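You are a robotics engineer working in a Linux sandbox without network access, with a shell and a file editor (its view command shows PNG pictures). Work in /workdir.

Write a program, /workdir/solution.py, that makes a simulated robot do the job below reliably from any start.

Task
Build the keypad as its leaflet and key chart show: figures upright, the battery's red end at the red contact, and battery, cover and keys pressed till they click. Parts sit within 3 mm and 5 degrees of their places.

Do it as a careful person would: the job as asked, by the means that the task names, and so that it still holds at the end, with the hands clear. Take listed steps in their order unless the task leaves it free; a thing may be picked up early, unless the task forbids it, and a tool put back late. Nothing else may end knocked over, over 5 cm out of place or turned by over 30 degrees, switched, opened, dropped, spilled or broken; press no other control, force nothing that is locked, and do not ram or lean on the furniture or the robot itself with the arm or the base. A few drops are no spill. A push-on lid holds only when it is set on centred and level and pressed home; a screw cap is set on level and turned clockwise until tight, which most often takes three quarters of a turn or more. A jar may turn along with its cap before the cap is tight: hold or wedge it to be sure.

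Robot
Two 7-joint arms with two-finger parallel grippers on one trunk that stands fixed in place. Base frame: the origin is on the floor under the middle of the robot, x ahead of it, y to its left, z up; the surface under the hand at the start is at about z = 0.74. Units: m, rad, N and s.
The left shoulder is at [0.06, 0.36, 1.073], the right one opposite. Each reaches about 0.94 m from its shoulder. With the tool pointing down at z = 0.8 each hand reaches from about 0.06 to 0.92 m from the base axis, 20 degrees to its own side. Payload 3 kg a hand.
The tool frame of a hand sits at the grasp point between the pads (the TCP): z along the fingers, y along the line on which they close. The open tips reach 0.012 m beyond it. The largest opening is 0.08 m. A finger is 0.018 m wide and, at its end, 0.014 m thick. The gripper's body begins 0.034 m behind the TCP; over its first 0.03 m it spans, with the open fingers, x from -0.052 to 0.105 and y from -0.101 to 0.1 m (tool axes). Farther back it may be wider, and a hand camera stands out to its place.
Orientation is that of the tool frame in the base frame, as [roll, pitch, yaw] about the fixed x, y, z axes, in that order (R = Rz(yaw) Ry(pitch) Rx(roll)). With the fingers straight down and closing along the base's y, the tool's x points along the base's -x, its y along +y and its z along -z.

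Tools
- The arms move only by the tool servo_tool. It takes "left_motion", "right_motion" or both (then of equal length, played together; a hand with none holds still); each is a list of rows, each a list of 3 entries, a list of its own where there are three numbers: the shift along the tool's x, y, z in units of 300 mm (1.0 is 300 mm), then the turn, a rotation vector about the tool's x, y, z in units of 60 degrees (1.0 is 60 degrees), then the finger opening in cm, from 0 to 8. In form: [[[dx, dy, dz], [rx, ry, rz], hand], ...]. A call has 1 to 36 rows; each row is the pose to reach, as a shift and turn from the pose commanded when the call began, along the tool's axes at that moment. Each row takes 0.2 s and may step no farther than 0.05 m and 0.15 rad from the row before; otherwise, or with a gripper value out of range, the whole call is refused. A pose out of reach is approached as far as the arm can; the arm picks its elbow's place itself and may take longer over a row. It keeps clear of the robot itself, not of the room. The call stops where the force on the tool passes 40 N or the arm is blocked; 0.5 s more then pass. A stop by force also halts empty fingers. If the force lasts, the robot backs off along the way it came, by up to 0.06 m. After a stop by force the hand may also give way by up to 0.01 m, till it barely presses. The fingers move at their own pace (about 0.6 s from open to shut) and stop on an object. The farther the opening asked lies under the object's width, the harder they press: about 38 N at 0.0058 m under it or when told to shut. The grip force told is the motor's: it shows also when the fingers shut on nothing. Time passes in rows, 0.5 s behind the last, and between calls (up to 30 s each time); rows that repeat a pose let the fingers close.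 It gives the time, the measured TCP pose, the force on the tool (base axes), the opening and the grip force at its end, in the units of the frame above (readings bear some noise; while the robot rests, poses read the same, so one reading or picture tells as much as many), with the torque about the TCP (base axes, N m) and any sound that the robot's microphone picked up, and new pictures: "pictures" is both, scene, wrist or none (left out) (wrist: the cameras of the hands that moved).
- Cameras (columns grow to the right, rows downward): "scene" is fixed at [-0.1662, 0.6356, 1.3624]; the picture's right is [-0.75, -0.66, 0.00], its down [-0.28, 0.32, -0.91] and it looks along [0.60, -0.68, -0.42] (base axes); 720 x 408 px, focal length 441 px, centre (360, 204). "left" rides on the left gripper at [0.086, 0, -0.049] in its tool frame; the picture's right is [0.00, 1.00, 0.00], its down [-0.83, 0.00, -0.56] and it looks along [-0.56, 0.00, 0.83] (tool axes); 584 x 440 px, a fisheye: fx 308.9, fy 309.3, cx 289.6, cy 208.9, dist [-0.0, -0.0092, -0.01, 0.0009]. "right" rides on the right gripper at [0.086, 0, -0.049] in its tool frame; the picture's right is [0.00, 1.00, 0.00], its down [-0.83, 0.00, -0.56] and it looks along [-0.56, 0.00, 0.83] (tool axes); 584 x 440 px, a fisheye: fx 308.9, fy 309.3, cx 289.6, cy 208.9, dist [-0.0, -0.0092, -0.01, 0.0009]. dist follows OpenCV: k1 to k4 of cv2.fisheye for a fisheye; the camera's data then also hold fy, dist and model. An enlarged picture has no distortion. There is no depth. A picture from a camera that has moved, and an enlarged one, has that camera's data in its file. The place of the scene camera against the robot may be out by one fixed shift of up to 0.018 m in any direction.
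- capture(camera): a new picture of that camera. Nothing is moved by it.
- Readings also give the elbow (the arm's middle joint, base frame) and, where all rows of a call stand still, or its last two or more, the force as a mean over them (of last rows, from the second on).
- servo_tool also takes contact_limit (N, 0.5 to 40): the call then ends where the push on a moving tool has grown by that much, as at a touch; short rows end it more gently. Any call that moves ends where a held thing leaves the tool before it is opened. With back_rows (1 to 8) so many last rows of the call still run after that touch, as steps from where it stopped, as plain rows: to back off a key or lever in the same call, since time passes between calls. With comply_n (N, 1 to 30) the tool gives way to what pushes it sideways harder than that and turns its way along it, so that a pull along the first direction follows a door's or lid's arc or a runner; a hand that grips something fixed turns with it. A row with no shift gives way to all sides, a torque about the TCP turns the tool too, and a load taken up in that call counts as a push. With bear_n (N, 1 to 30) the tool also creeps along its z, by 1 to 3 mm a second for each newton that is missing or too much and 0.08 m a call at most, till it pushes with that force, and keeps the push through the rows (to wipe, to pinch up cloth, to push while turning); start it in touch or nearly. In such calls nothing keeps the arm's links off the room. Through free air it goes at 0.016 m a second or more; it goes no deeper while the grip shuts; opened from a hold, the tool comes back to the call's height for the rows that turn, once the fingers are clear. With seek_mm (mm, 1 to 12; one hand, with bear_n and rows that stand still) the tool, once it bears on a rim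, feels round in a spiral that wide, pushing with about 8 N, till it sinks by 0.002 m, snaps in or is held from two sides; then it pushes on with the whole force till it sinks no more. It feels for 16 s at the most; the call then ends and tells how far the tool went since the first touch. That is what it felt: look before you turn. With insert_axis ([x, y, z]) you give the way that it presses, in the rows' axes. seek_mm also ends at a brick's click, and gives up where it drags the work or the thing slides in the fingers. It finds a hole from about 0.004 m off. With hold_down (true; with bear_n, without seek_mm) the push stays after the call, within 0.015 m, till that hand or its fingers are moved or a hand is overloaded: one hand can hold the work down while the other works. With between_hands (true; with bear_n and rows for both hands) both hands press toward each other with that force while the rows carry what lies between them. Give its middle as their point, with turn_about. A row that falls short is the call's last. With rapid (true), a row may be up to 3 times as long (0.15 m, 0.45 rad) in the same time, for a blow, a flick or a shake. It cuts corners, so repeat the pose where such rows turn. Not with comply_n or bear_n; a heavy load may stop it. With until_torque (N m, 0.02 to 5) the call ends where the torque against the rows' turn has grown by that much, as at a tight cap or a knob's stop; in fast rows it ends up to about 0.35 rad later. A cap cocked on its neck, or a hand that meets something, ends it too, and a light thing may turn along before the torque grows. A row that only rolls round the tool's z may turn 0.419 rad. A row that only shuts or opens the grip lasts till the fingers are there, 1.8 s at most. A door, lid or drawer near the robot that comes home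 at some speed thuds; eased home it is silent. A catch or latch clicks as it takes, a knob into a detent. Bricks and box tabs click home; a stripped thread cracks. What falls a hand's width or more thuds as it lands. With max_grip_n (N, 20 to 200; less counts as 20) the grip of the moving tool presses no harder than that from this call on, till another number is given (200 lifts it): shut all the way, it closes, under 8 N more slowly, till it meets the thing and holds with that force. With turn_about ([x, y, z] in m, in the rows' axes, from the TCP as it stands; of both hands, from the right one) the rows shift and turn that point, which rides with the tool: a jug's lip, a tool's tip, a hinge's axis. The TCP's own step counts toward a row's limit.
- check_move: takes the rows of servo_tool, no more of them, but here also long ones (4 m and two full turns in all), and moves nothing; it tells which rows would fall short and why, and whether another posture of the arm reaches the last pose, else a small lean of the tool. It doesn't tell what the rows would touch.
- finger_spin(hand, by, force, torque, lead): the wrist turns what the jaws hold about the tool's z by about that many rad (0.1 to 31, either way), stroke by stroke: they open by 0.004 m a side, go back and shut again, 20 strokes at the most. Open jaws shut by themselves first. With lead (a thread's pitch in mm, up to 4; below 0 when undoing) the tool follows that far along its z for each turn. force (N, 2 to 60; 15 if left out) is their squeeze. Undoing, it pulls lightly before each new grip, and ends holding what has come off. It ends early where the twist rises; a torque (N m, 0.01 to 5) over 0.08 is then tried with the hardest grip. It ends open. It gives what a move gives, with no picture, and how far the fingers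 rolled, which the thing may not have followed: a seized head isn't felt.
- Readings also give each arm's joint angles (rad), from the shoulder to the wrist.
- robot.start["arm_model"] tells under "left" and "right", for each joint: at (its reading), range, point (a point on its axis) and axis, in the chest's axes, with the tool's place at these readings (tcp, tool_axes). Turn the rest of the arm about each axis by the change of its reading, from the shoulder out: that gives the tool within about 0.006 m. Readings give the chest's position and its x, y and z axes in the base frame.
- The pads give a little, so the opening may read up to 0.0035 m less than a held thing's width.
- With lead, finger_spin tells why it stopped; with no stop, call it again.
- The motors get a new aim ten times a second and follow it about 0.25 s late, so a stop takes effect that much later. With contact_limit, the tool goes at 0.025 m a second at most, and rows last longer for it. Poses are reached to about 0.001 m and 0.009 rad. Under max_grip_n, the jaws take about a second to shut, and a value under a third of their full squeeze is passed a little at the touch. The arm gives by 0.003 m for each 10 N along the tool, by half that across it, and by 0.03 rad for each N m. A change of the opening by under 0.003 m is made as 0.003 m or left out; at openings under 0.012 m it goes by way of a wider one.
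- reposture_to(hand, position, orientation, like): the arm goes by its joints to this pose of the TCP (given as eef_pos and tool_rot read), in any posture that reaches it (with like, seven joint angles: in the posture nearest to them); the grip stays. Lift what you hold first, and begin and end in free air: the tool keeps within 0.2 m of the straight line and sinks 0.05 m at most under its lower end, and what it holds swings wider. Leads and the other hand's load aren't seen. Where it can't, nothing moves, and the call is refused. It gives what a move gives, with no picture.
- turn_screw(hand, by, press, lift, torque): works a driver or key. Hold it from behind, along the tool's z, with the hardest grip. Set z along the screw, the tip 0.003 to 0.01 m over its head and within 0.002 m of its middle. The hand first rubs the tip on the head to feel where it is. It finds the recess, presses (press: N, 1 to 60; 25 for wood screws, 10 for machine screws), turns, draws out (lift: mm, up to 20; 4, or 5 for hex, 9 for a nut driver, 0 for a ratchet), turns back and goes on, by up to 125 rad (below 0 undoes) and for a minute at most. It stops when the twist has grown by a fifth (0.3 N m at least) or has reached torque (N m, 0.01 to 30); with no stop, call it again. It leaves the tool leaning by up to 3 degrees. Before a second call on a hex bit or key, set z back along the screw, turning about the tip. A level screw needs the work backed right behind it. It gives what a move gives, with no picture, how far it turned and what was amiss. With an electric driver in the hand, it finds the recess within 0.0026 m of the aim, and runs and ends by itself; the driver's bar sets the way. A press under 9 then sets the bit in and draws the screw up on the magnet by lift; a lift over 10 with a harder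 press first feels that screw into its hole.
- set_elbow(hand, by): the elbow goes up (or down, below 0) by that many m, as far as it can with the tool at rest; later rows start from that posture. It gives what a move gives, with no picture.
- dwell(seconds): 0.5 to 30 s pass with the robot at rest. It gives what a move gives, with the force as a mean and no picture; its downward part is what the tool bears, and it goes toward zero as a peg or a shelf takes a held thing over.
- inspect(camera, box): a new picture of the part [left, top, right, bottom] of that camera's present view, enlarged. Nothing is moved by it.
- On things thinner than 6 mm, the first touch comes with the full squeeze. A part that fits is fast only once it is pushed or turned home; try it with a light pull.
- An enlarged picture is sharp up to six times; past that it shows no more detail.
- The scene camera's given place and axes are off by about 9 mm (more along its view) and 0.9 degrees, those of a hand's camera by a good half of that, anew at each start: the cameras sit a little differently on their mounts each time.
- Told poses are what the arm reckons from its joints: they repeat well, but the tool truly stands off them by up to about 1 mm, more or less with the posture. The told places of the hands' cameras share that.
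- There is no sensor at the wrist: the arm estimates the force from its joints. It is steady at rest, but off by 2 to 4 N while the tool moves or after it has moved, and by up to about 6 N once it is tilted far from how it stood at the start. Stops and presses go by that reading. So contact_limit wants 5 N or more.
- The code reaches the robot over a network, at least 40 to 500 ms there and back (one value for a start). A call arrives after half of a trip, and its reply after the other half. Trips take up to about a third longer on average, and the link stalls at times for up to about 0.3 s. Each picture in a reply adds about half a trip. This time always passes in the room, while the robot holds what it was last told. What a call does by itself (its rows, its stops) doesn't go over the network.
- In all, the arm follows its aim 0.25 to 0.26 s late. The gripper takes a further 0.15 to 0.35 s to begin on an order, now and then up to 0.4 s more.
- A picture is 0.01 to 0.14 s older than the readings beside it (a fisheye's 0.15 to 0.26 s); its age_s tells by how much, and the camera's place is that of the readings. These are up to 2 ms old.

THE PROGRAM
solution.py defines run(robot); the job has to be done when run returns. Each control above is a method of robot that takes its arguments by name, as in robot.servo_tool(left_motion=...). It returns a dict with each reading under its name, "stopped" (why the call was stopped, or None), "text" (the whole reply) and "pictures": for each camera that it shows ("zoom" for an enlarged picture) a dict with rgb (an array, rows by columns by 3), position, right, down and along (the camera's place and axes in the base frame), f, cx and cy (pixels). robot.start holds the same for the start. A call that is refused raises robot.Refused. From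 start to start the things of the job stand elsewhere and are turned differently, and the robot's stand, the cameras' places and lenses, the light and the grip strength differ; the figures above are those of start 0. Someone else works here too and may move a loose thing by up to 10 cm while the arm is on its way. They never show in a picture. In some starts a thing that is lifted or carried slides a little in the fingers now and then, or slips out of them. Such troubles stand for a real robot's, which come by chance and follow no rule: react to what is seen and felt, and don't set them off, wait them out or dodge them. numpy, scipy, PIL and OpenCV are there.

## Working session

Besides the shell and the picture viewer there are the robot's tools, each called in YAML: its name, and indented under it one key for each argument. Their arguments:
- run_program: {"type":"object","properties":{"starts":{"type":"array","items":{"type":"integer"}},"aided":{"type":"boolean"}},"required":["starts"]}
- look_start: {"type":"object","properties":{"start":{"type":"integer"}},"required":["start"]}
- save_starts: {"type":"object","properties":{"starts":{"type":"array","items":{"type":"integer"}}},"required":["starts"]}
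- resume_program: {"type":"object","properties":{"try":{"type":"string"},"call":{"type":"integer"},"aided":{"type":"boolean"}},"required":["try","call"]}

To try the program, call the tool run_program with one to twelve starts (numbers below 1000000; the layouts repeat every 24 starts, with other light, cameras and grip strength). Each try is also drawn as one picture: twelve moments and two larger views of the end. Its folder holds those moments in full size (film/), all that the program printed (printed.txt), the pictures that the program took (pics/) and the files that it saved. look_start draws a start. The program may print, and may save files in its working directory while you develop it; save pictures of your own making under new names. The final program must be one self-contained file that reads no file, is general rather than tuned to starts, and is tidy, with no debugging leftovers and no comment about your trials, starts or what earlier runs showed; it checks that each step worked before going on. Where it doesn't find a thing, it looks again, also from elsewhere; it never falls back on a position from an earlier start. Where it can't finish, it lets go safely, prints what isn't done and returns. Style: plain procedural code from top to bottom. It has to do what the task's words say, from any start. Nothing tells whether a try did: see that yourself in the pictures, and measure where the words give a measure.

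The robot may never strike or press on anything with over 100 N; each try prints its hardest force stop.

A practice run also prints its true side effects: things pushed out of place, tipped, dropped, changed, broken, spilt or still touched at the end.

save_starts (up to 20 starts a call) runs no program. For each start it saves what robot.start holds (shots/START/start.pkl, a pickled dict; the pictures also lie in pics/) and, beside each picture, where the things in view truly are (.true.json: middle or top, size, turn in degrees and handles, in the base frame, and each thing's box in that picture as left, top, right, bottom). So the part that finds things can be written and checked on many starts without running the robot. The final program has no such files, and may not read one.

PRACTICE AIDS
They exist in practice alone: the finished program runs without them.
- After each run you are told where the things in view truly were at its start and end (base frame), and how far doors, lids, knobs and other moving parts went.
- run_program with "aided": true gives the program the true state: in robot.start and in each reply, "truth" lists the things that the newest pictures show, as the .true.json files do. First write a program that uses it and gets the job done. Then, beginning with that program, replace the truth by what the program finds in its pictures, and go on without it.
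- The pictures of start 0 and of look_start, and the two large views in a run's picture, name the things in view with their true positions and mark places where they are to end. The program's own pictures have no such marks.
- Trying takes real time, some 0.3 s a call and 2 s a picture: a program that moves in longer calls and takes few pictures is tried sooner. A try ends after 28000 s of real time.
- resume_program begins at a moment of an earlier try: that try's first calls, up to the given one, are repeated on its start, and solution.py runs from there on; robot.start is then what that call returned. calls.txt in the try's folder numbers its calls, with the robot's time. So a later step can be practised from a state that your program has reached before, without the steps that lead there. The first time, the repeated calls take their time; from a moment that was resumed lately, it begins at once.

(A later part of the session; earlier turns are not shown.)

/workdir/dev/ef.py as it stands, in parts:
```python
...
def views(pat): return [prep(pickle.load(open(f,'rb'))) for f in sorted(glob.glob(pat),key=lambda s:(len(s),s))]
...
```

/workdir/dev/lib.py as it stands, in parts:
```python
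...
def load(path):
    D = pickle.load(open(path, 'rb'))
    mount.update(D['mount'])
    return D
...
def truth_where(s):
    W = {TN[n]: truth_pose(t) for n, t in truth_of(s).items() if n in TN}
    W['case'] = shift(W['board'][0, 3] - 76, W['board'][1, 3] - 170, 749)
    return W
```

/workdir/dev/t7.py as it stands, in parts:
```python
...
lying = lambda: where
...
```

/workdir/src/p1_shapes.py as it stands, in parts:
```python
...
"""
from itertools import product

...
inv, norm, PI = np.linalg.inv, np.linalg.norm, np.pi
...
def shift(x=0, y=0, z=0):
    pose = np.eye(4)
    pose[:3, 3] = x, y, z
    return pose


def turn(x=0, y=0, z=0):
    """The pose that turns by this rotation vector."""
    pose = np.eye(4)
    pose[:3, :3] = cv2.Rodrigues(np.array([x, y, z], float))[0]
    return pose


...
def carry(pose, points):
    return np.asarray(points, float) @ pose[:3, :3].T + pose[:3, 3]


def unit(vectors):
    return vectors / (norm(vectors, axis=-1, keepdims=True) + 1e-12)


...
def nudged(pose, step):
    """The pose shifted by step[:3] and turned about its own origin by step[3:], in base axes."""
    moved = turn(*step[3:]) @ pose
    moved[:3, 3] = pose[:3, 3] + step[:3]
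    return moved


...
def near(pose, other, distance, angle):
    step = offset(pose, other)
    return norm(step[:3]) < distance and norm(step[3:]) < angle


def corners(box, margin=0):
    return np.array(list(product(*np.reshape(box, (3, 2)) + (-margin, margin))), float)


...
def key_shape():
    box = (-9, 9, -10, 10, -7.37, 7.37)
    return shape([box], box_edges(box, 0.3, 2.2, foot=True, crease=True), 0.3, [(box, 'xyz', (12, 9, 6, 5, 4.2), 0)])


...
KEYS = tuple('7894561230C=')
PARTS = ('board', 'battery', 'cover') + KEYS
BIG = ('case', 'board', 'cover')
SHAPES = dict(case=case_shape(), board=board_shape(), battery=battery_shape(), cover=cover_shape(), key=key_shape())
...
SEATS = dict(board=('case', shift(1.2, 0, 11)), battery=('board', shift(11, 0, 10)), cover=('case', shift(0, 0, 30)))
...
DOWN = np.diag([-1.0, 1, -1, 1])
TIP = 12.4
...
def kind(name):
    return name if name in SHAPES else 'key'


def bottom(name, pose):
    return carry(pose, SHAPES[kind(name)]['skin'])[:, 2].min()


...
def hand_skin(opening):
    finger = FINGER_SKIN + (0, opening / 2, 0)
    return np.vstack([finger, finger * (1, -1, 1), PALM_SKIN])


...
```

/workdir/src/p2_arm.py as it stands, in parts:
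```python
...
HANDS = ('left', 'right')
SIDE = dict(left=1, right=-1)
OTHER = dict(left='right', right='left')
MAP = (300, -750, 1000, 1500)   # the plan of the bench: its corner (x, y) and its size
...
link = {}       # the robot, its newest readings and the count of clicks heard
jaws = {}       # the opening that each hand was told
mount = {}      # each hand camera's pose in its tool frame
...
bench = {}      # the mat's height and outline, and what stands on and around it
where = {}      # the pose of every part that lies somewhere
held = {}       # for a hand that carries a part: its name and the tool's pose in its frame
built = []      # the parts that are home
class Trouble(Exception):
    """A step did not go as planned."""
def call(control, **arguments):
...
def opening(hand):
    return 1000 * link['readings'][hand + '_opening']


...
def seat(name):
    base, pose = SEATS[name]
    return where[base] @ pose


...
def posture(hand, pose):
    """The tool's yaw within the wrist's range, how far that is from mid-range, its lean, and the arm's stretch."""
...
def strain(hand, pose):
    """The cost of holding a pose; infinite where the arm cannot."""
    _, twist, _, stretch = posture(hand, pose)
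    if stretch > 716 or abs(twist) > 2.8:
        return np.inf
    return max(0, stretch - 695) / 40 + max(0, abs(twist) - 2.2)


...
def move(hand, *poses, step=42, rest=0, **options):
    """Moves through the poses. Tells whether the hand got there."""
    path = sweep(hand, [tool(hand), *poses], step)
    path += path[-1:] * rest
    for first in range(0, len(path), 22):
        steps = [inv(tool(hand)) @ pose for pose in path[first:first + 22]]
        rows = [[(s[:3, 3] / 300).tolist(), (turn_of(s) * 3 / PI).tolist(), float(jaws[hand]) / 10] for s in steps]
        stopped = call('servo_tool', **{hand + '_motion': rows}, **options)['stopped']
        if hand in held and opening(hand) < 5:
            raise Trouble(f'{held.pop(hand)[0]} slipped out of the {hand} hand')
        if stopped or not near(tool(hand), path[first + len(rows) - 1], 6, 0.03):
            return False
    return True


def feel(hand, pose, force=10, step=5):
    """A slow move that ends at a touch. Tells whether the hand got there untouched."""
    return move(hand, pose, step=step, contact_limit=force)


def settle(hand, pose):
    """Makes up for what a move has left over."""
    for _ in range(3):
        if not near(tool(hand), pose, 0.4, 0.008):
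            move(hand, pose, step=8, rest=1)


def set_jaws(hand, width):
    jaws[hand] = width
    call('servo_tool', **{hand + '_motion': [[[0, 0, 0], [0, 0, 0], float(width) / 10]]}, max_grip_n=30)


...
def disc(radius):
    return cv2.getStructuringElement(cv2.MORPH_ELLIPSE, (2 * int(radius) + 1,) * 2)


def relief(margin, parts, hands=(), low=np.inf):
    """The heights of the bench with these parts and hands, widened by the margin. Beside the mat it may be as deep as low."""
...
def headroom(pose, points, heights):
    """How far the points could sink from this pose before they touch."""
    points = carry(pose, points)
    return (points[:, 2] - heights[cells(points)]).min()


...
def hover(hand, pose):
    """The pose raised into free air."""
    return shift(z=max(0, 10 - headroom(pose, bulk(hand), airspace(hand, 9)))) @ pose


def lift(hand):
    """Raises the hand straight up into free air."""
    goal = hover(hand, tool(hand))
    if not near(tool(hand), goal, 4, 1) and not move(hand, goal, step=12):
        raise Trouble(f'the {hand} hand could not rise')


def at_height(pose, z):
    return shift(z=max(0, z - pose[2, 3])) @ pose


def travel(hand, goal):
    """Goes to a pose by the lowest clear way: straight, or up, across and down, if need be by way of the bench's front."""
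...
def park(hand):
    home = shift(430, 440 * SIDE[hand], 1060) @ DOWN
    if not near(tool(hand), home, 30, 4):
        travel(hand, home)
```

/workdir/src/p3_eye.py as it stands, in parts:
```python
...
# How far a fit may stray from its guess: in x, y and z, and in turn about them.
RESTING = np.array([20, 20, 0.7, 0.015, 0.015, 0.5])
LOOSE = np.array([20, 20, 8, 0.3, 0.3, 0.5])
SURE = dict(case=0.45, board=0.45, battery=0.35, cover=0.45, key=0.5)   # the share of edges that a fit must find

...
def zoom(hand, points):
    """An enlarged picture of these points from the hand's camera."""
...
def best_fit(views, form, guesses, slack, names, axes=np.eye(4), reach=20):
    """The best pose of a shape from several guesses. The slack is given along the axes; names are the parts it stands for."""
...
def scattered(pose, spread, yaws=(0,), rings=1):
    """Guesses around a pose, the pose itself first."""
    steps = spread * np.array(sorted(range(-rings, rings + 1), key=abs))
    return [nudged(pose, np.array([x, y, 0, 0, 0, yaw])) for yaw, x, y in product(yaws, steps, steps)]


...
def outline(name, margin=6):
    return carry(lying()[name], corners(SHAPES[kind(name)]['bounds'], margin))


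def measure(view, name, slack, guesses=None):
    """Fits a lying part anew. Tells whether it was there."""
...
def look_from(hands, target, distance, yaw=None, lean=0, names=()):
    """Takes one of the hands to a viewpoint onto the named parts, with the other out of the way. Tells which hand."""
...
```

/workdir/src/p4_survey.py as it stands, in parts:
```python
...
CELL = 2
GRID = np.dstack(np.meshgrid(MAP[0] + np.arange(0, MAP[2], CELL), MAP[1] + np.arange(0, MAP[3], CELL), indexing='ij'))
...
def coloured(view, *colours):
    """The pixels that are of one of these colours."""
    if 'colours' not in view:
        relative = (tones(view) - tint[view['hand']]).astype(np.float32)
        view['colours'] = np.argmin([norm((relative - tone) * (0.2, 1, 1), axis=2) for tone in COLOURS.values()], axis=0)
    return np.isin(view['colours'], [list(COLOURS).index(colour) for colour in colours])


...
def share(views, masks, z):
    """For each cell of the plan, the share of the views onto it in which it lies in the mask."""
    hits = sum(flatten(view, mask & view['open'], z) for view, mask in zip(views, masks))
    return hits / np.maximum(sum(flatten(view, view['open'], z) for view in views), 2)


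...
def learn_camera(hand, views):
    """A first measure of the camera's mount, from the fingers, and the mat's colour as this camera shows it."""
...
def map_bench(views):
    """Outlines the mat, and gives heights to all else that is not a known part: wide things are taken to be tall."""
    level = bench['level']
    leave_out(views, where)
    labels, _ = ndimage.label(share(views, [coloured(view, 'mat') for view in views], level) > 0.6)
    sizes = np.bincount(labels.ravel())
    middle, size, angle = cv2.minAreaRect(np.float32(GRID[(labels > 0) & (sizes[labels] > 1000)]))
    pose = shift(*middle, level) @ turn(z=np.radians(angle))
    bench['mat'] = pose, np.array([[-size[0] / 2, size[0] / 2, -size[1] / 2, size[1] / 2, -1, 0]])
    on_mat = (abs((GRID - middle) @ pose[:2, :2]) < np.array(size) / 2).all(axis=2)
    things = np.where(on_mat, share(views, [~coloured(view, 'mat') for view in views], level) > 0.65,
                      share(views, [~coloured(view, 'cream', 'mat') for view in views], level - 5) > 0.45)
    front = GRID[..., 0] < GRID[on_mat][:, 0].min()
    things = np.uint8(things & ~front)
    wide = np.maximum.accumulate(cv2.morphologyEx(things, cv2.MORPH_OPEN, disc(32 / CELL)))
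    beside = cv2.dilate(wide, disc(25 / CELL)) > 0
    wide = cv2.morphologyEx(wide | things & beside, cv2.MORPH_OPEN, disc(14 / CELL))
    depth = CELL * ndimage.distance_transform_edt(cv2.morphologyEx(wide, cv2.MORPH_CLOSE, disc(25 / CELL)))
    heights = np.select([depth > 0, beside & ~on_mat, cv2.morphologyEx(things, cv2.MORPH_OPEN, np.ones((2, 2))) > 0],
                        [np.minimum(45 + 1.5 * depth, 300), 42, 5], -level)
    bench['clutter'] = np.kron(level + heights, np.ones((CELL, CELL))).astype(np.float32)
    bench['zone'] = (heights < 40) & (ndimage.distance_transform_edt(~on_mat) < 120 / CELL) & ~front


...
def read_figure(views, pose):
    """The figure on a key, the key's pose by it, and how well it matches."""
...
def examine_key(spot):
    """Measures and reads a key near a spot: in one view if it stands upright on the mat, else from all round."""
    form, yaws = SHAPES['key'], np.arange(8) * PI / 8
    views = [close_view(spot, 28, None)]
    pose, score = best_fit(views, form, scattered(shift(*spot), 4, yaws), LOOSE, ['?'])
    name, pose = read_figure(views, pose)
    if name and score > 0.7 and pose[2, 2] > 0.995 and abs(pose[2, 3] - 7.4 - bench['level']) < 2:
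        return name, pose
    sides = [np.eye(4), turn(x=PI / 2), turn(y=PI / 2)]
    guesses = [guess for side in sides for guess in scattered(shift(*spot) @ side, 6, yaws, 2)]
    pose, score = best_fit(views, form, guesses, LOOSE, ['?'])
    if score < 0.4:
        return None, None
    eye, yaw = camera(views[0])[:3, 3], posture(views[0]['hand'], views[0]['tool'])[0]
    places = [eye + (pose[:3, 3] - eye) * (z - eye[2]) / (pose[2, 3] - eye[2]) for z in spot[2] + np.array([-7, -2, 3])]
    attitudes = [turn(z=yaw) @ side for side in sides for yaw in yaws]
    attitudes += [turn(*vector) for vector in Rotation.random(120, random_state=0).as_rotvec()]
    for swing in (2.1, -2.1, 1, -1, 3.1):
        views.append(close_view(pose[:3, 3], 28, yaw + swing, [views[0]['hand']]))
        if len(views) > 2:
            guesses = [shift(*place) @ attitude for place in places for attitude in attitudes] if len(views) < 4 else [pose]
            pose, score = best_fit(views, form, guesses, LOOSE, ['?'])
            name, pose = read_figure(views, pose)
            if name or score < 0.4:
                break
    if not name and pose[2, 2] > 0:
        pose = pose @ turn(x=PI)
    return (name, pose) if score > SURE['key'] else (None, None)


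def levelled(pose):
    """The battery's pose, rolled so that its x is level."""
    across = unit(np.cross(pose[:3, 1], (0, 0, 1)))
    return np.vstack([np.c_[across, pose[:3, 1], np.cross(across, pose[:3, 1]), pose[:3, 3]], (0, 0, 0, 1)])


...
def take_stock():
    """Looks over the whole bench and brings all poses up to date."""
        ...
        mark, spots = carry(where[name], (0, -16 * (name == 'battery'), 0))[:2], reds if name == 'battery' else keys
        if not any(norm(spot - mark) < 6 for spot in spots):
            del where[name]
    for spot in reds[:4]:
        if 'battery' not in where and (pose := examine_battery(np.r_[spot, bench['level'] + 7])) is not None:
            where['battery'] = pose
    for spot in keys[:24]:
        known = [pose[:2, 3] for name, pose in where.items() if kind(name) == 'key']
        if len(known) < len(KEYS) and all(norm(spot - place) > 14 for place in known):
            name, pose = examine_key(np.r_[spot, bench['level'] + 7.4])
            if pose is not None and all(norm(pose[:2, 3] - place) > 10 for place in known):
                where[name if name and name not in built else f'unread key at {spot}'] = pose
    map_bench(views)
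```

View /workdir/dev/m.png

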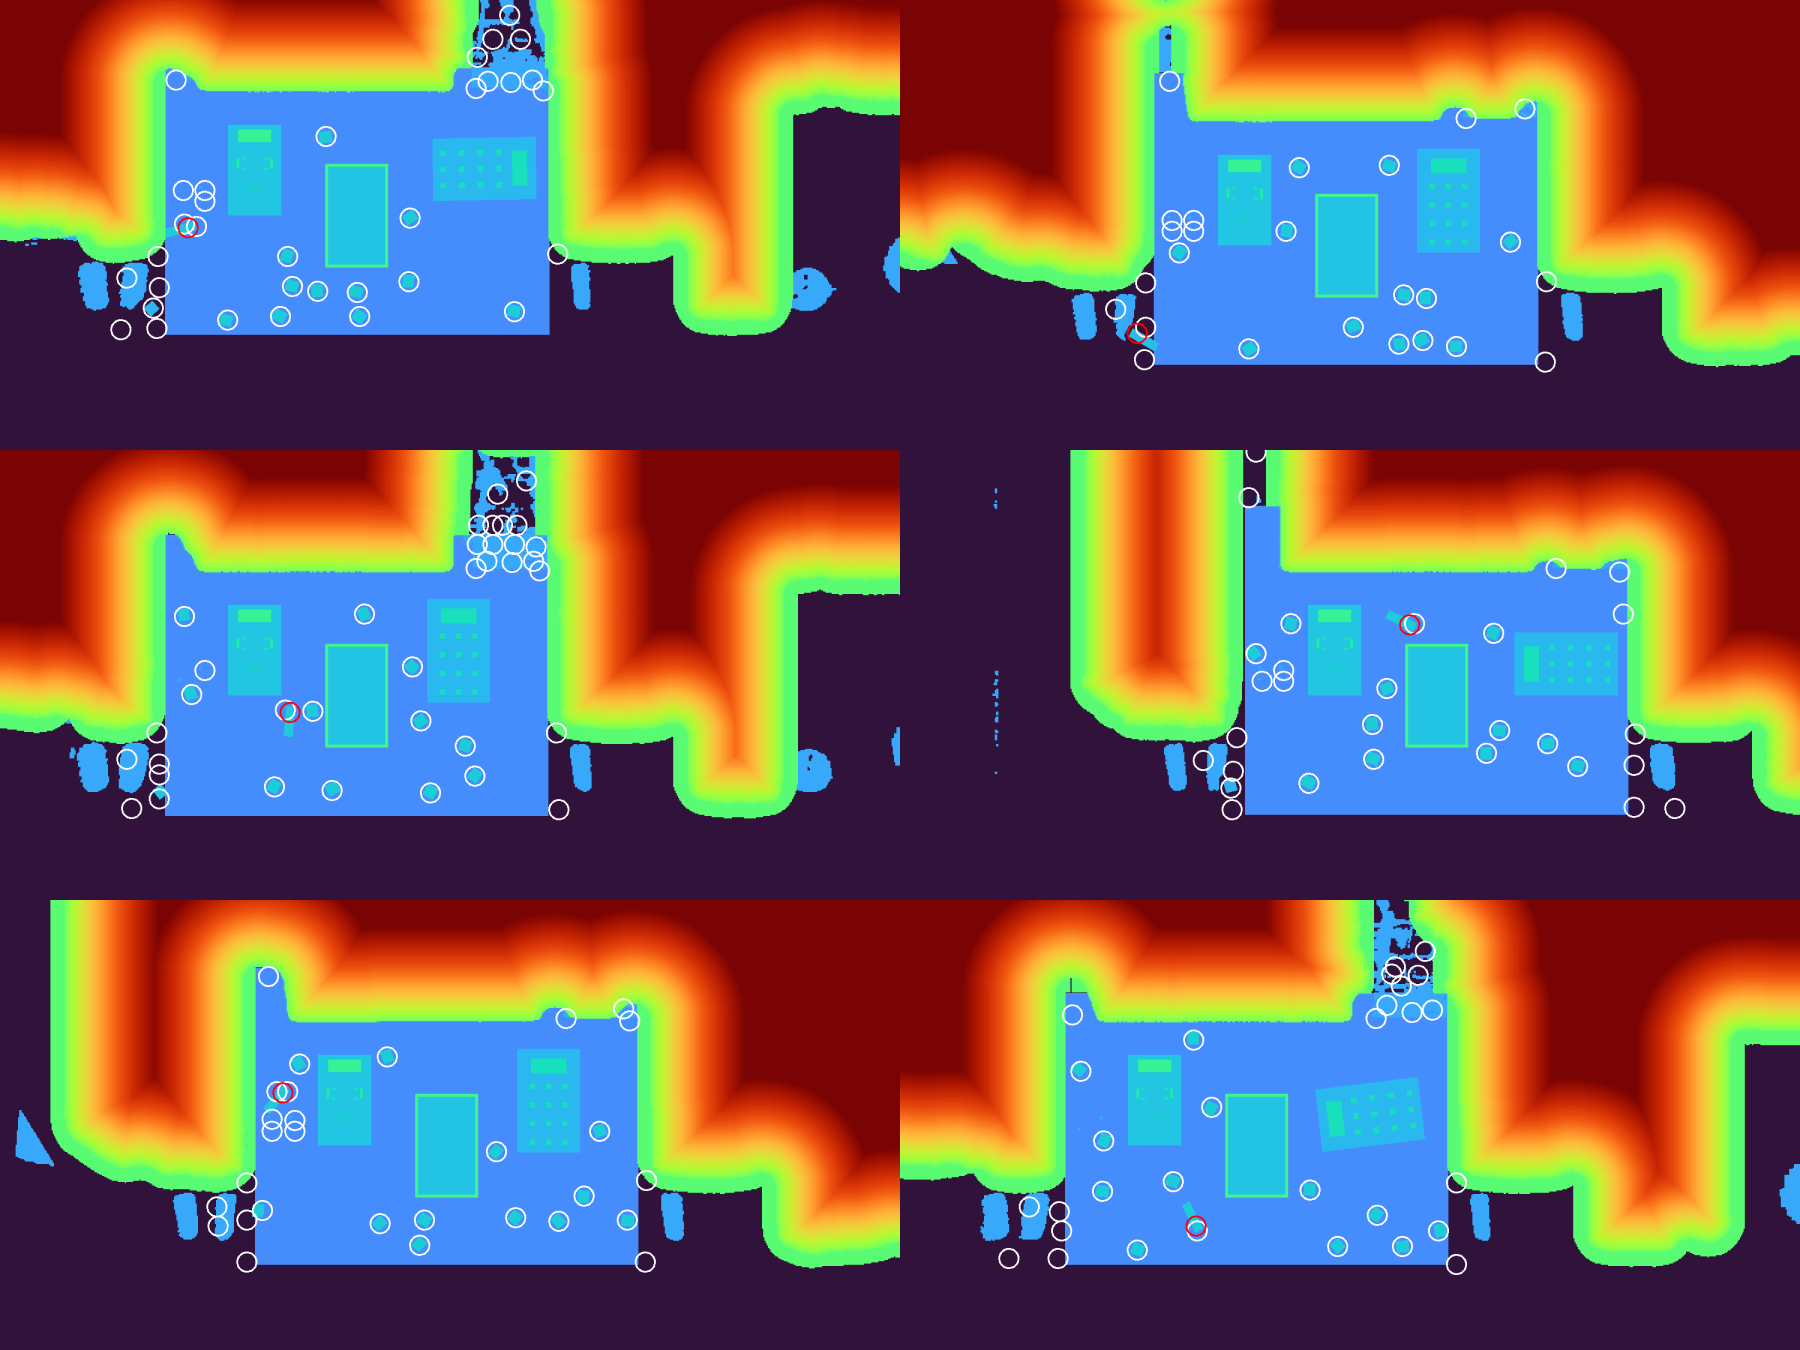

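```bash
cd /workdir; python3 - <<'EOF'
s=open('/workdir/src/p4_survey.py').read()
a=s.index("    things = np.where(on_mat, share("); b=s.index("    bench['clutter'] = ")
s=s[:a]+'''    front, behind = GRID[..., 0] < GRID[on_mat][:, 0].min(), GRID[..., 0] > GRID[on_mat][:, 0].max() - 10
    other = np.where(on_mat, share(views, [~coloured(view, 'mat') for view in views], level + 1) - 0.1,
                     share(views, [~coloured(view, 'cream', 'mat') for view in views], level - 2)) * ~front
    things = np.uint8((other > 0.45) | behind)
    core = np.maximum.accumulate(cv2.morphologyEx(things, cv2.MORPH_OPEN, disc(32 / CELL)))
    beside = cv2.dilate(core, disc(25 / CELL)) > 0
    wide = cv2.morphologyEx(core | things & beside, cv2.MORPH_OPEN, disc(14 / CELL))
    depth = CELL * ndimage.distance_transform_edt(cv2.morphologyEx(wide, cv2.MORPH_CLOSE, disc(25 / CELL)))
    heights = np.select([depth > 0, beside & ~on_mat, ndimage.binary_opening(other > 0.7, np.ones((2, 2)))],
                        [np.minimum(45 + 1.5 * depth, 300), 42, 4], -level)
'''+s[b:]
s=s.replace('''    pose, score = best_fit(views, form, scattered(shift(*spot), 4, yaws), LOOSE, ['?'])
    name, pose = read_figure(views, pose)
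''','''    pose, _ = best_fit(views, form, scattered(shift(*spot), 4, yaws), KNOWN, ['?'])
    pose, score = best_fit(views, form, [pose], LOOSE, ['?'], reach=7)
    name, pose = read_figure(views, pose)
''')
s=s.replace("""        if len(known) < len(KEYS) and all(norm(spot - place) > 14 for place in known):
""","""        if len(known) < len(KEYS) and all(norm(spot - place) > 14 for place in known + reds[:1]):
""")
open('/workdir/src/p4_survey.py','w').write(s)
s=open('/workdir/src/p3_eye.py').read()
s=s.replace("RESTING = np.array([20, 20, 0.7, 0.015, 0.015, 0.5])","KNOWN = np.array([20, 20, 1.5, 0.02, 0.02, 0.5])")
open('/workdir/src/p3_eye.py','w').write(s)
s=open('/workdir/src/p2_arm.py').read()
s=s.replace("if hand in held and opening(hand) < 5:","if hand in held and opening(hand) < 9:")
s=s.replace('''    goal = hover(hand, tool(hand))
    if not near(tool(hand), goal, 4, 1) and not move(hand, goal, step=12):
        raise Trouble(f'the {hand} hand could not rise')
''','''    for _ in range(4):
        goal = hover(hand, tool(hand))
        if near(tool(hand), goal, 4, 1):
            return
        move(hand, goal, step=12)
    raise Trouble(f'the {hand} hand could not rise')
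''')
open('/workdir/src/p2_arm.py','w').write(s)
s=open('/workdir/src/p1_shapes.py').read()
s=s.replace("(12, 9, 6, 5, 4.2)","(5.5, 4.5, 9, 12)")
open('/workdir/src/p1_shapes.py','w').write(s)
EOF
sed -i 's/RESTING/KNOWN/g' dev/t7.py dev/t8.py
cat > src/p5_plan.py <<'EOF'


# -------------------------------------------------------------------------------- choosing a grip

LEANS = (0, 0.15, -0.15, 0.3, -0.3, 0.45, -0.45, 0.6, -0.6, 0.75, -0.75, 0.88, -0.88)
CLEARANCES = ((5, 4, 0), (3.5, 2.5, 0.6), (2.2, 1, 1.5))    # between pad and part, between hand and all else, and a cost
LET_GO = dict(board=1, battery=0, cover=1.5, key=6.8)       # how high over its seat a part may be let go


def facing(closing, lean):
    """The tool turned to close along this direction, pointing down but for a lean about it."""
    down = unit(closing[2] * closing - (0, 0, 1))
    pose = np.eye(4)
    pose[:3, :3] = np.c_[np.cross(closing, down), closing, down]
    return pose @ turn(y=lean)


def tip_at(point, attitude):
    """The tool in this attitude with the lowest edge of its fingertips on the point."""
    edge = np.array([-8 * np.clip(20 * attitude[2, 0], -1, 1), 0, TIP])
    return shift(*point - attitude[:3, :3] @ edge) @ attitude


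def grips(name, askew):
    """Ways to grip a lying part: a cost, the depth of grip, the width gripped and the tool's pose."""
    pose = where[name]
    for box, axes, depths, cost in SHAPES[kind(name)]['handles']:
        points, upward = carry(pose, corners(box)), abs(pose[2, :3]).argmax()
        middle, half = points.mean(axis=0), np.ptp(corners(box), axis=0)[upward] / 2
        ways = [(pose[:3, 'xyz'.index(axis)], 0) for axis in axes]
        ways += [(turn(z=yaw)[:3, 0], 2.5) for yaw in np.arange(12 * askew) * PI / 12]
        for (way, extra), sign, lean, (rank, depth) in product(ways, (1, -1), LEANS, enumerate(depths)):
            if abs(way[2]) < 0.36:
                attitude = facing(sign * way, lean)
                tip = middle + 8 * attitude[:3, 2] * (1, 1, 0) + (0, 0, half - depth + 9 * abs(attitude[2, 0]))
                tip -= way * ((tip - middle) @ way)
                yield (cost + extra + abs(lean) + 2 * abs(way[2]) + 0.15 * rank, depth, np.ptp(points @ way),
                       shift(*tip - TIP * attitude[:3, 2]) @ attitude)


def holds(name, price, askew=False):
    """The grips that a hand can take without touching anything, cheapest first, with the price of what follows added.

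    Each is a cost, the hand, the tool's pose in the part's frame, the width gripped and the opening to come with.
    """
    options = []
    for (cost, depth, width, pose), hand in product(grips(name, askew), HANDS):
        cost += strain(hand, pose) + 0.2 * (tool(hand)[0, 3] < tool(OTHER[hand])[0, 3])
        if cost < np.inf:
            options.append((cost + price(hand, inv(where[name]) @ pose, depth), hand, pose, width))
    reliefs = {margin: relief(margin, where, low=bottom(name, where[name])) for _, margin, _ in CLEARANCES}
    tries = sorted(product(options, CLEARANCES), key=lambda pair: pair[0][0] + pair[1][2])
    for (cost, hand, pose, width), (gap, margin, extra) in tries:
        if cost < np.inf and width + 2 * gap < 80 and headroom(pose, hand_skin(width + 2 * gap), reliefs[margin]) > 1.8:
            yield cost + extra, hand, inv(where[name]) @ pose, width, width + 2 * gap


def room_at_seat(name, grip, width, heights):
    """How much lower than it must the hand could still go when it lets the part go onto its seat."""
    points = np.vstack([hand_skin(width), hand_skin(width + 5)])
    return headroom(shift(z=LET_GO[kind(name)]) @ seat(name) @ grip, points, heights)


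def all_but(name):
    return {other: pose for other, pose in where.items() if other != name}


def plan_direct(name):
    """A hold with which a hand can take the part straight to its seat, or None."""
    def price(hand, grip, _):
        pose = seat(name) @ grip
        eye = (pose @ mount[hand])[2, 3] - pose[2, 3]
        return strain(hand, pose) + (0 if name in BIG else max(0, 40 - eye) / 25 if eye > 5 else np.inf)

    if kind(name) == 'key' and where[name][2, 2] < 0.98:
        return None
    heights = relief(2, all_but(name))
    return next((hold for hold in holds(name, price) if room_at_seat(name, *hold[2:4], heights) > 0.9), None)


def fallen(name, pose):
    """The pose in which a part comes to rest on the mat when it is let go like this, and the angle that it tips by."""
    axis = abs(pose[2, :3]).argmax() if kind(name) == 'key' else 2
    up = pose[:3, axis] * (np.sign(pose[2, axis]) if kind(name) == 'key' else 1)
    angle = np.arccos(np.clip(up[2], -1, 1))
    pose = nudged(pose, np.r_[0, 0, 0, angle * unit(np.cross(up, (0, 0, 1)))])
    return shift(z=bench['level'] - bottom(name, pose)) @ pose, angle


def free_places(name):
    """Places on the mat with room for the part, best where both hands reach and the fingers have room too."""
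    ground = relief(0, all_but(name), low=0)[::CELL, ::CELL]
    room = CELL * ndimage.distance_transform_edt(abs(ground - bench['level']) < 2)[::8, ::8]
    spare, places = room - SHAPES[kind(name)]['bounds'][1:4:2].min(), GRID[::8, ::8]
    cost = norm(places - (650, 0), axis=2) / 150 - np.minimum(spare, 50) / 15
    return places[spare > 10][np.argsort(cost[spare > 10])[:40]]


def plan_aside(name, options):
    """Of these holds, one to put the part down with, as upright as may be, and the tool's pose for that; or None."""
    turns = []
    for hold, lean in product(options, np.arange(-12, 13) * 0.075):
        attitude = facing(np.array([0, 1.0, 0]), lean)
        part = attitude @ inv(hold[2])
        rest, angle = fallen(name, part)
        part = shift(*-part[:2, 3], bench['level'] + 1 - bottom(name, part)) @ part
        if angle < (0.6 if kind(name) == 'key' else 0.2) and carry(part @ hold[2], hand_skin(hold[4]))[:, 2].min() > bench['level'] + 2:
            turns.append((hold[0] + 6 * (1 - rest[2, 2]) + 3 * angle, hold, part))
    heights, places, before, checks = relief(5, all_but(name)), free_places(name), where.get(name), 0
    for _, hold, part in sorted(turns, key=lambda option: option[0])[:60]:
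        _, hand, grip, _, width = hold
        for place, yaw in product(places, sorted(np.arange(-6, 6) * PI / 6, key=abs)):
            goal = shift(*place) @ turn(z=yaw) @ part
            if (strain(hand, goal @ grip) < 0.5 and headroom(goal, SHAPES[kind(name)]['skin'], heights) > 0
                    and headroom(goal @ grip, hand_skin(width), heights) > 1.8):
                if before is None or name not in PARTS or fallen(name, goal)[0][2, 2] < 0.9 or checks > 25:
                    return hold, goal @ grip
                where[name], checks = fallen(name, goal)[0], checks + 1
                direct, where[name] = plan_direct(name), before
                if direct:
                    return hold, goal @ grip
    return None


def plan_press(name, point):
    """A hand and a pose with its shut fingertips on this point of a part."""
    options, heights = [], relief(2, where)
    for hand, yaw, lean in product(HANDS, np.arange(4) * PI / 2, LEANS):
        pose = tip_at(carry(where[name], point), facing((seat(name) @ turn(z=yaw))[:3, 1], lean))
        swing = abs(posture(hand, pose)[0] - posture(hand, tool(hand))[0])
        cost = 3 * abs(lean) + strain(hand, pose) + 0.1 * swing + 0.5 * (tool(hand)[0, 3] < tool(OTHER[hand])[0, 3])
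        if cost < np.inf and headroom(pose, hand_skin(0), heights) > -3:
            options.append((cost, hand, pose))
    if not options:
        raise Trouble(f'no hand can press on {name}')
    return min(options, key=lambda option: option[0])[1:]
EOF
cat > src/p6_work.py <<'EOF'


# ------------------------------------------------------------------------------ handling the parts

AIM_FROM = dict(board=9, battery=14, cover=10, key=13)      # how high over its seat a part is lined up
PRESS_ON = dict(battery=[(0, 0, 7)], cover=[(-7, 0, 20), (24, 0, 20), (-38, 0, 20)], key=[(0, 0, 7.4)])


def look_again(hand, name):
    """Measures a lying part from where the hand is, and makes sure that it is that part, that way round."""
    view = zoom(hand, outline(name, 9))
    if not measure(view, name, KNOWN):
        raise Trouble(f'{name} is not where it was')
    if name == 'battery':
        where[name] = levelled(where[name])
    if name in KEYS:
        figure, where[name] = read_figure([view], where[name])
        if figure not in (name, None):
            del where[name]
            raise Trouble(f'{figure} lies where {name} was')


def pick(name, hold):
    """Takes the part up. Tells False, with nothing touched, if it lies otherwise than the hold was planned for."""
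    _, hand, grip, width, jaws[hand] = hold
    planned = where[name]
    park(OTHER[hand])
    travel(hand, hover(hand, planned @ grip))
    look_again(hand, name)
    if not near(planned, where[name], 3, 0.1):
        return False
    goal = where[name] @ grip
    settle(hand, hover(hand, goal))
    if not feel(hand, goal, step=8):
        raise Trouble(f'the fingers met something on their way to {name}')
    settle(hand, goal)
    set_jaws(hand, 0)
    if not 0.65 * width < opening(hand) < width + 4:
        set_jaws(hand, hold[4])
        raise Trouble(f'the fingers did not shut on {name}')
    held[hand] = name, inv(where.pop(name)) @ tool(hand)
    lift(hand)
    return True


def let_go(hand, width):
    name = held[hand][0]
    where[name] = lying()[name]
    del held[hand]
    set_jaws(hand, width)
    lift(hand)


def put_down(hand, goal, width):
    """Sets the hand's load on the mat and measures it there."""
    name = held[hand][0]
    travel(hand, hover(hand, goal))
    feel(hand, goal, step=8)
    let_go(hand, width)
    where[name] = fallen(name, where[name])[0]
    if kind(name) == 'key':
        figure, pose = examine_key(where.pop(name)[:3, 3])
        if pose is None:
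            raise Trouble(f'{name} is not where it was put down')
        where[figure or name] = pose


def set_aside(name):
    """Moves a part to where it is easier to take, turning it toward upright; or, if it is hemmed in, a neighbour."""
    loose = sorted(set(where) - set(built), key=lambda other: norm(where[other][:2, 3] - where[name][:2, 3]))
    for other in loose[:4]:
        options = list(islice(holds(other, lambda hand, grip, depth: 3 - depth / 4, kind(other) == 'key'), 150))
        plan = plan_aside(other, options)
        if plan:
            hold, goal = plan
            if pick(other, hold):
                put_down(hold[1], goal, hold[4])
            return
    raise Trouble(f'no way to grip {name}')


def watch(eye, hand):
    """Measures the hand's load and what it is to sit on in one picture. Gives how far sideways it is from its seat."""
    name, grip = held[hand]
    base, form = SEATS[name][0], SHAPES[kind(name)]
    around = outline(base) if name in BIG else carry(seat(name), corners((-45, 45, -45, 45, -8, 0)))
    view = zoom(eye, np.vstack([outline(name), around]))
    slides = [shift(x, 0, z) @ turn(y=y) for x, z, y in product((0, -3, 3, -6, 6), (0, -3, 3, 6), (0, -0.2, 0.2, -0.4, 0.4))]
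    for steps in (slides[:1], slides):
        guesses = [tool(hand) @ shift(z=8) @ step @ shift(z=-8) @ inv(grip) for step in steps]
        pose, score = best_fit([view], form, guesses, IN_HAND * (1 if eye == hand else 2), [name], tool(hand), 12)
        if score > 0.7:
            break
    if score < SURE[kind(name)]:
        raise Trouble(f'{name} is not to be seen in the hand')
    held[hand] = name, inv(levelled(pose) if name == 'battery' else pose) @ tool(hand)
    if not measure(view, base, KNOWN):
        raise Trouble(f'the {base} is not where it was')
    points = corners(form['bounds']) * (1, 1, 0)
    return norm((carry(lying()[name], points) - carry(seat(name), points))[:, :2], axis=1).max()


def line_up(eye, hand, width):
    """Brings the hand's load just over its seat."""
    name = held[hand][0]
    for _ in range(6):
        error = watch(eye, hand)
        goal = shift(z=AIM_FROM[kind(name)]) @ seat(name) @ held[hand][1]
        if strain(hand, goal) == np.inf or room_at_seat(name, held[hand][1], width, relief(1, where)) < -0.5:
            raise Trouble(f'{name} has slid too far in the fingers')
        if error < (1 if name in BIG else 0.6) and abs(goal - tool(hand))[2, 3] < 3:
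            return
        if tool(hand)[2, 3] > goal[2, 3] + 3:
            settle(hand, at_height(goal, tool(hand)[2, 3]))
            if not feel(hand, goal):
                raise Trouble(f'{name} met something over its seat')
        settle(hand, goal)
    if error > 2:
        raise Trouble(f'{name} cannot be lined up')


def place(hand, width):
    """Lowers the hand's load onto its seat and lets go."""
    name, grip = held[hand]
    travel(hand, hover(hand, seat(name) @ grip))
    eye = hand
    if name in BIG:
        jaws[OTHER[hand]] = 80
        eye = look_from([OTHER[hand]], seat(name)[:3, 3], 300, SIDE[hand], names=list(lying()))
    for _ in range(3):
        line_up(eye, hand, width)
        room = room_at_seat(name, held[hand][1], width, relief(1, where))
        lowest = -6 if name == 'battery' else max(0.5, LET_GO[kind(name)] - max(0, room - 0.9))
        feel(hand, shift(z=lowest) @ seat(name) @ held[hand][1], 18 if name == 'battery' else 9, step=2)
        if lying()[name][2, 3] - seat(name)[2, 3] < LET_GO[kind(name)] + 1.3:
            return let_go(hand, width + 5)
        move(hand, shift(z=AIM_FROM[kind(name)]) @ seat(name) @ held[hand][1], step=5)
    raise Trouble(f'{name} does not go onto its seat')


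def look_at_seat(name, hand):
    """Measures a part that was let go over its seat, and what it sits on."""
    base = SEATS[name][0]
    if name in BIG:
        hand = look_from([hand], seat(name)[:3, 3], 240, 0, names=list(where))
    view = zoom(hand, outline(base) if name in BIG else carry(seat(name), corners((-40, 40, -40, 40, -8, 15))))
    guesses = [shift(z=z) @ seat(name) @ turn(*tilt) for z in (0, 3, 6, 9) for tilt in 0.1 * np.vstack([np.eye(3), -np.eye(3), [0] * 3])]
    where[name] = seat(name)
    if not (measure(view, base, KNOWN) and measure(view, name, LOOSE, guesses)):
        del where[name]
        raise Trouble(f'{name} is not to be seen on its seat')
    if name == 'battery':
        where[name] = levelled(where[name])
    if name in KEYS:
        where[name] = read_figure([view], where[name])[1]


def on_seat(name, height):
    """Whether a part lies square over its seat, no higher than this."""
    points = corners(SHAPES[kind(name)]['bounds']) * (1, 1, 0)
    off = carry(where[name], points) - carry(seat(name), points)
    return norm(off[:, :2], axis=1).max() < 2.5 and off[:, 2].max() < height


def press(name, point, force):
    hand, pose = plan_press(name, point)
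    jaws[hand] = 0
    park(OTHER[hand])
    travel(hand, hover(hand, pose))
    feel(hand, shift(z=-force - 5) @ pose, force, step=3)
    lift(hand)
    look_at_seat(name, hand)


def work_on(name, clicks):
    """Takes one step toward getting a part home. Clicks is the count of clicks heard before this part."""
    if name not in where:
        unread = [other for other in where if other not in PARTS + BIG]
        if not unread or name not in KEYS:
            raise Trouble(f'{name} has not been found')
        return set_aside(unread[0])
    if not on_seat(name, LET_GO[kind(name)] + 1.5):
        hold = plan_direct(name)
        if hold is None:
            return set_aside(name)
        if not pick(name, hold):
            return
        place(hold[1], hold[3])
        look_at_seat(name, hold[1])
    for force, point in zip((28 if name == 'cover' else 20, 32, 36), 3 * PRESS_ON.get(kind(name), [])):
        if link['clicks'] == clicks and on_seat(name, 9):
            press(name, point, force)
    if on_seat(name, 2.2 if link['clicks'] > clicks or name == 'board' else 0.8):
        built.append(name)
        where[name] = where[name] if name in BIG else seat(name)


def free_hands():
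    """Puts down what the hands hold, and raises them."""
    call('dwell', seconds=1)
    for hand in HANDS:
        if hand in held and opening(hand) < 9:
            del held[hand]
        if hand in held:
            name, grip = held[hand]
            if OTHER[hand] not in held:
                park(OTHER[hand])
            plan = plan_aside(name, [(0, hand, grip, opening(hand), opening(hand) + 8)])
            put_down(hand, plan[1] if plan else shift(z=-150) @ tool(hand), opening(hand) + 8)
        lift(hand)


def begin(robot):
    start = robot.start
    link.update(robot=robot, readings=start, lens=start['pictures'], chest=1000 * np.array(start['chest position']),
                clicks=0, surveys=0, calibrated=[])
    for hand in HANDS:
        picture = start['pictures'][hand]
        lens = shift(*1000 * np.array(picture['position']))
        lens[:3, :3] = Rotation.from_matrix(np.c_[picture['right'], picture['down'], picture['along']]).as_matrix()
        mount[hand], jaws[hand] = inv(tool(hand)) @ lens, 80
    bench.update(level=745, mat=(shift(z=745), np.zeros((1, 6))), rests=[], clutter=np.zeros(MAP[2:], np.float32))
    built.append('case')


def run(robot):
    begin(robot)
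    unsure = True
    for name in PARTS:
        clicks = link['clicks']
        for _ in range(14):
            try:
                if unsure:
                    free_hands()
                    take_stock()
                    unsure = False
                work_on(name, clicks)
            except Trouble as trouble:
                print(f'Looking again: {trouble}.')
                unsure = True
            if name in built:
                break
        if name not in built and name not in KEYS:
            break
    for step in (free_hands, free_hands, lambda: park('left'), lambda: park('right')):
        try:
            step()
        except Trouble as trouble:
            print(f'While clearing the hands: {trouble}.')
    missing = [name for name in PARTS if name not in built]
    print('Not fitted: ' + ', '.join(missing) if missing else 'The keypad is built.')
EOF
python3 - <<'EOF'
s=open('/workdir/src/p1_shapes.py').read()
s=s.replace("from itertools import product","from itertools import islice, product")
open('/workdir/src/p1_shapes.py','w').write(s)
s=open('/workdir/src/p3_eye.py').read()
s=s.replace("SURE = dict(","IN_HAND = np.array([1.2, 1, 1.2, 0.03, 0.1, 0.03])     # along the tool's axes\nSURE = dict(")
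open('/workdir/src/p3_eye.py','w').write(s)
EOF
cat > dev/t10.py <<'EOF'
# offline planning over all layouts with a made-up clutter map
exec(open('/workdir/dev/lib.py').read())
np.set_printoptions(precision=2, suppress=True, linewidth=200)
D = load('/workdir/runs/016_start21/views.pkl'); W0 = truth_where(21); views = D['views'][:8]
link.update(chest=np.array([0, 0, 1073.1]))
TOOL = {h: shift(430, 440 * SIDE[h], 1060) @ DOWN for h in HANDS}
tool = lambda h: TOOL[h]; opening = lambda h: 80
bench.update(level=749, rests=[]); where.update(W0)
for hand in HANDS: learn_camera(hand, [v for v in views if v['hand'] == hand])
mount.update(D['mount']); map_bench(views); B0 = dict(bench)
def setup(s):
    W = truth_where(s); where.clear(); where.update(W); built[:] = ['case']
    d = (W['case'] - W0['case'])[:2, 3].round().astype(int)
    bench['clutter'] = ndimage.shift(B0['clutter'], d, order=0, mode='nearest'); bench['mat'] = (shift(*d) @ B0['mat'][0], B0['mat'][1])
    bench['rests'] = [(where['board'], np.array([(-75, 75, -44, 44, -1, 0)]))]
    for n in KEYS:
        if abs(where[n][2, 3] - 756) < 1: where[n][2, 3] = 756.4
def desc(hold, name):
    c, hand, grip, w, o = hold; P = where[name] @ grip
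    return f"{name}:{hand[0]}{c:.1f}"
def play(s):
    out = []
    for name in PARTS:
        for k in range(4):
            t0 = time.time(); hold = plan_direct(name)
            if hold: out.append(desc(hold, name)); break
            options = list(islice(holds(name, lambda hand, grip, depth: 3 - depth / 4, kind(name) == 'key'), 150))
            plan = plan_aside(name, options)
            if not plan: out.append(f'{name}:STUCK({len(options)})'); break
            out.append('>' + desc(plan[0], name) + f'({time.time() - t0:.0f}s)')
            where[name] = fallen(name, plan[1] @ inv(plan[0][2]))[0]
        where[name] = seat(name)
        if name != 'board':
            try: plan_press(name, PRESS_ON[kind(name)][0])
            except Trouble: out.append('NOPRESS')
        built.append(name)
    print(s, ' '.join(out), flush=True)
if __name__ == '__main__':
    for s in map(int, sys.argv[1:]):
        setup(s); play(s)
EOF
(python3 dev/t10.py 0 1 2 3 4 5 6 7 8 9 10 11 > /tmp/a.txt 2>&1 &) ; python3 dev/t10.py 12 13 14 15 16 17 18 19 20 21 22 23 > /tmp/b.txt 2>&1; sleep 20; cat /tmp/a.txt /tmp/b.txt
```

```text
0 board:l0.3 battery:l1.9 cover:r0.2 >7:l4.2(1s) 7:l0.0 8:l0.0 9:l0.6 4:l0.0 5:l0.0 6:r1.1 1:STUCK(0) 2:l2.2 3:r0.1 0:r0.6 C:l0.1 =:l0.0
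1 board:l0.9 battery:l1.5 >cover:r2.7(0s) cover:l0.5 7:l0.0 8:l0.0 9:l0.2 4:l0.6 5:l0.0 6:l0.2 1:l0.6 2:l0.5 3:STUCK(0) 0:l0.0 C:l0.0 =:l0.1
2 >board:l0.7(1s) board:r0.0 battery:r0.6 cover:r0.5 7:r0.6 8:STUCK(0) 9:r0.6 4:r0.0 5:r0.6 6:r0.0 1:r0.3 2:r0.6 3:r0.0 0:r0.1 >C:r5.3(0s) C:r0.0 =:STUCK(0)
3 board:l0.3 battery:STUCK(0) cover:r0.2 7:l0.1 >8:r3.4(1s) 8:l0.9 >9:r0.9(1s) 9:l0.0 4:l0.0 5:l0.2 6:l0.0 1:l0.6 2:l0.0 3:l0.6 0:l0.0 C:l0.1 >=:l4.8(0s) =:l0.0
4 board:l0.4 battery:l1.3 cover:r0.1 7:l0.0 8:r0.1 9:r0.0 4:l0.0 >5:l3.7(0s) 5:l0.0 6:r0.8 1:l0.0 2:l0.0 >3:r4.5(0s) 3:r0.2 0:l0.8 C:l0.0 =:l1.4
5 board:l0.6 battery:r1.3 cover:r0.8 7:r0.7 8:r0.0 9:r0.4 4:r0.0 >5:l1.1(1s) 5:l0.1 6:r1.0 1:l0.6 2:r0.0 3:r0.0 0:STUCK(0) C:l0.6 =:l0.6
6 board:l0.9 >battery:l1.6(0s) battery:l0.6 cover:STUCK(0) 7:l0.4 8:l0.6 9:l0.8 4:l0.2 5:l0.0 6:l0.0 1:l0.6 2:l0.9 3:l0.2 0:l0.0 C:l0.4 =:l0.0
7 board:l0.3 battery:STUCK(0) cover:r1.1 7:l0.0 8:r0.9 9:r0.8 4:l0.0 5:l0.0 6:l0.0 >1:l4.1(0s) 1:l0.0 2:l0.0 3:r1.3 0:l0.6 C:l0.0 =:r0.9
8 board:l0.3 battery:l0.0 cover:r1.1 7:l0.6 8:l0.0 9:l0.0 4:r0.6 5:l0.0 6:l0.5 1:l0.2 2:l0.3 3:r0.0 0:r0.7 C:l0.0 =:l0.0
9 board:l0.3 battery:l0.0 cover:l1.5 7:l0.6 8:l0.0 9:l0.0 4:l0.0 5:l0.0 6:l0.0 1:l0.6 2:l0.0 3:l0.0 0:l0.2 C:STUCK(0) =:l1.6
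10 board:l0.3 >battery:l1.6(0s) battery:l0.6 cover:r0.2 >7:l4.3(1s) 7:l0.0 8:l0.0 9:l0.0 4:l0.0 5:l0.3 6:r0.0 1:l0.7 2:l0.0 3:r0.3 0:r0.0 C:l0.0 =:l0.0
11 board:l0.3 >battery:l0.8(0s) battery:l0.0 cover:r0.8 7:l1.1 >8:r3.9(1s) 8:l0.0 >9:r1.7(0s) 9:l0.2 4:l0.2 5:l0.7 6:r0.1 1:l0.0 2:l0.6 3:l0.0 0:r0.0 C:l0.0 =:l0.6
12 board:l0.4 battery:l0.6 cover:r0.1 7:l1.3 >8:r1.6(1s) 8:r0.2 9:r0.0 >4:r1.5(1s) 4:r0.2 >5:l1.4(1s) 5:r0.0 6:l0.0 1:l0.0 2:l0.0 3:STUCK(0) 0:l0.0 C:l0.5 =:l0.0
13 board:l0.3 battery:l0.6 cover:l2.3 >7:l3.2(1s) 7:l0.0 8:l0.1 >9:l5.4(0s) 9:l0.0 4:l0.0 5:l0.9 6:l0.5 1:l0.0 2:l1.4 >3:l4.9(0s) 3:l0.0 0:l0.6 C:l0.1 =:l0.6
14 board:l0.6 battery:r0.6 cover:r0.2 7:r0.0 8:r0.7 9:r0.0 4:r0.0 5:l0.1 6:r0.0 1:l0.0 2:l0.1 >3:r3.8(1s) 3:l0.0 0:l0.0 C:l0.1 =:l0.0
15 board:l0.3 battery:l0.6 cover:l0.5 7:l0.3 8:l0.2 9:l0.0 4:l0.3 5:l0.0 6:l0.0 1:l0.0 2:STUCK(0) 3:l0.0 0:STUCK(0) C:l0.6 =:l0.3
16 board:l0.3 battery:l1.9 cover:l0.5 7:l0.0 8:l0.0 9:l0.6 >4:l6.3(0s) 4:l0.0 5:l0.3 6:l0.0 1:l0.0 2:l0.0 3:l0.5 >0:r3.3(1s) 0:l0.3 C:l0.6 =:l0.7
17 board:l0.3 battery:l0.6 cover:r0.2 7:l0.0 8:r0.5 9:l0.6 4:l0.0 5:l0.6 >6:r3.2(1s) 6:l0.0 >1:l3.5(1s) 1:l0.6 2:STUCK(0) 3:r0.0 >0:r3.2(1s) 0:l0.0 C:l0.0 =:l2.3
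18 board:l0.3 battery:l1.8 cover:r1.6 7:l0.5 8:r1.0 9:l1.2 4:r0.8 5:STUCK(0) 6:l0.0 1:l0.0 2:l0.0 3:STUCK(0) 0:l0.0 C:r1.5 >=:l4.0(1s) =:r0.0
19 board:l0.3 battery:l1.7 cover:r0.4 >7:l4.0(1s) 7:l0.3 8:l0.0 9:STUCK(0) 4:l0.1 5:l0.0 >6:r3.3(1s) 6:l0.0 1:l0.0 2:l0.0 3:r0.5 0:l0.0 C:l0.6 =:l0.0
20 >board:l0.7(1s) board:r0.0 battery:STUCK(0) cover:r0.1 7:r0.2 8:r0.5 9:r0.6 4:r0.6 >5:l6.4(0s) 5:r0.0 6:r0.8 >1:r3.2(1s) 1:r0.1 2:r0.0 3:r0.0 0:r0.0 C:r0.8 >=:l4.8(1s) =:r0.0
21 board:l0.4 battery:STUCK(0) cover:r0.1 >7:l2.1(1s) 7:l0.0 8:r0.1 9:r0.6 4:r0.5 5:r0.1 6:r0.6 1:l0.0 2:l1.6 3:l0.1 0:r0.0 C:r0.2 =:l2.9
22 board:l0.3 battery:l0.3 cover:r0.2 >7:l5.1(0s) 7:l0.1 8:l0.0 9:l0.0 4:l0.0 5:l0.6 6:r0.9 1:l0.0 2:l0.1 3:r0.8 0:r0.0 C:l0.0 =:l0.6
23 board:l0.3 battery:l0.4 cover:l0.5 7:l0.3 8:l0.0 9:l2.4 4:l1.8 5:l0.0 6:l0.0 1:l0.0 2:l0.0 3:l0.0 >0:r1.6(1s) 0:l0.0 C:l0.0 =:l0.1
```

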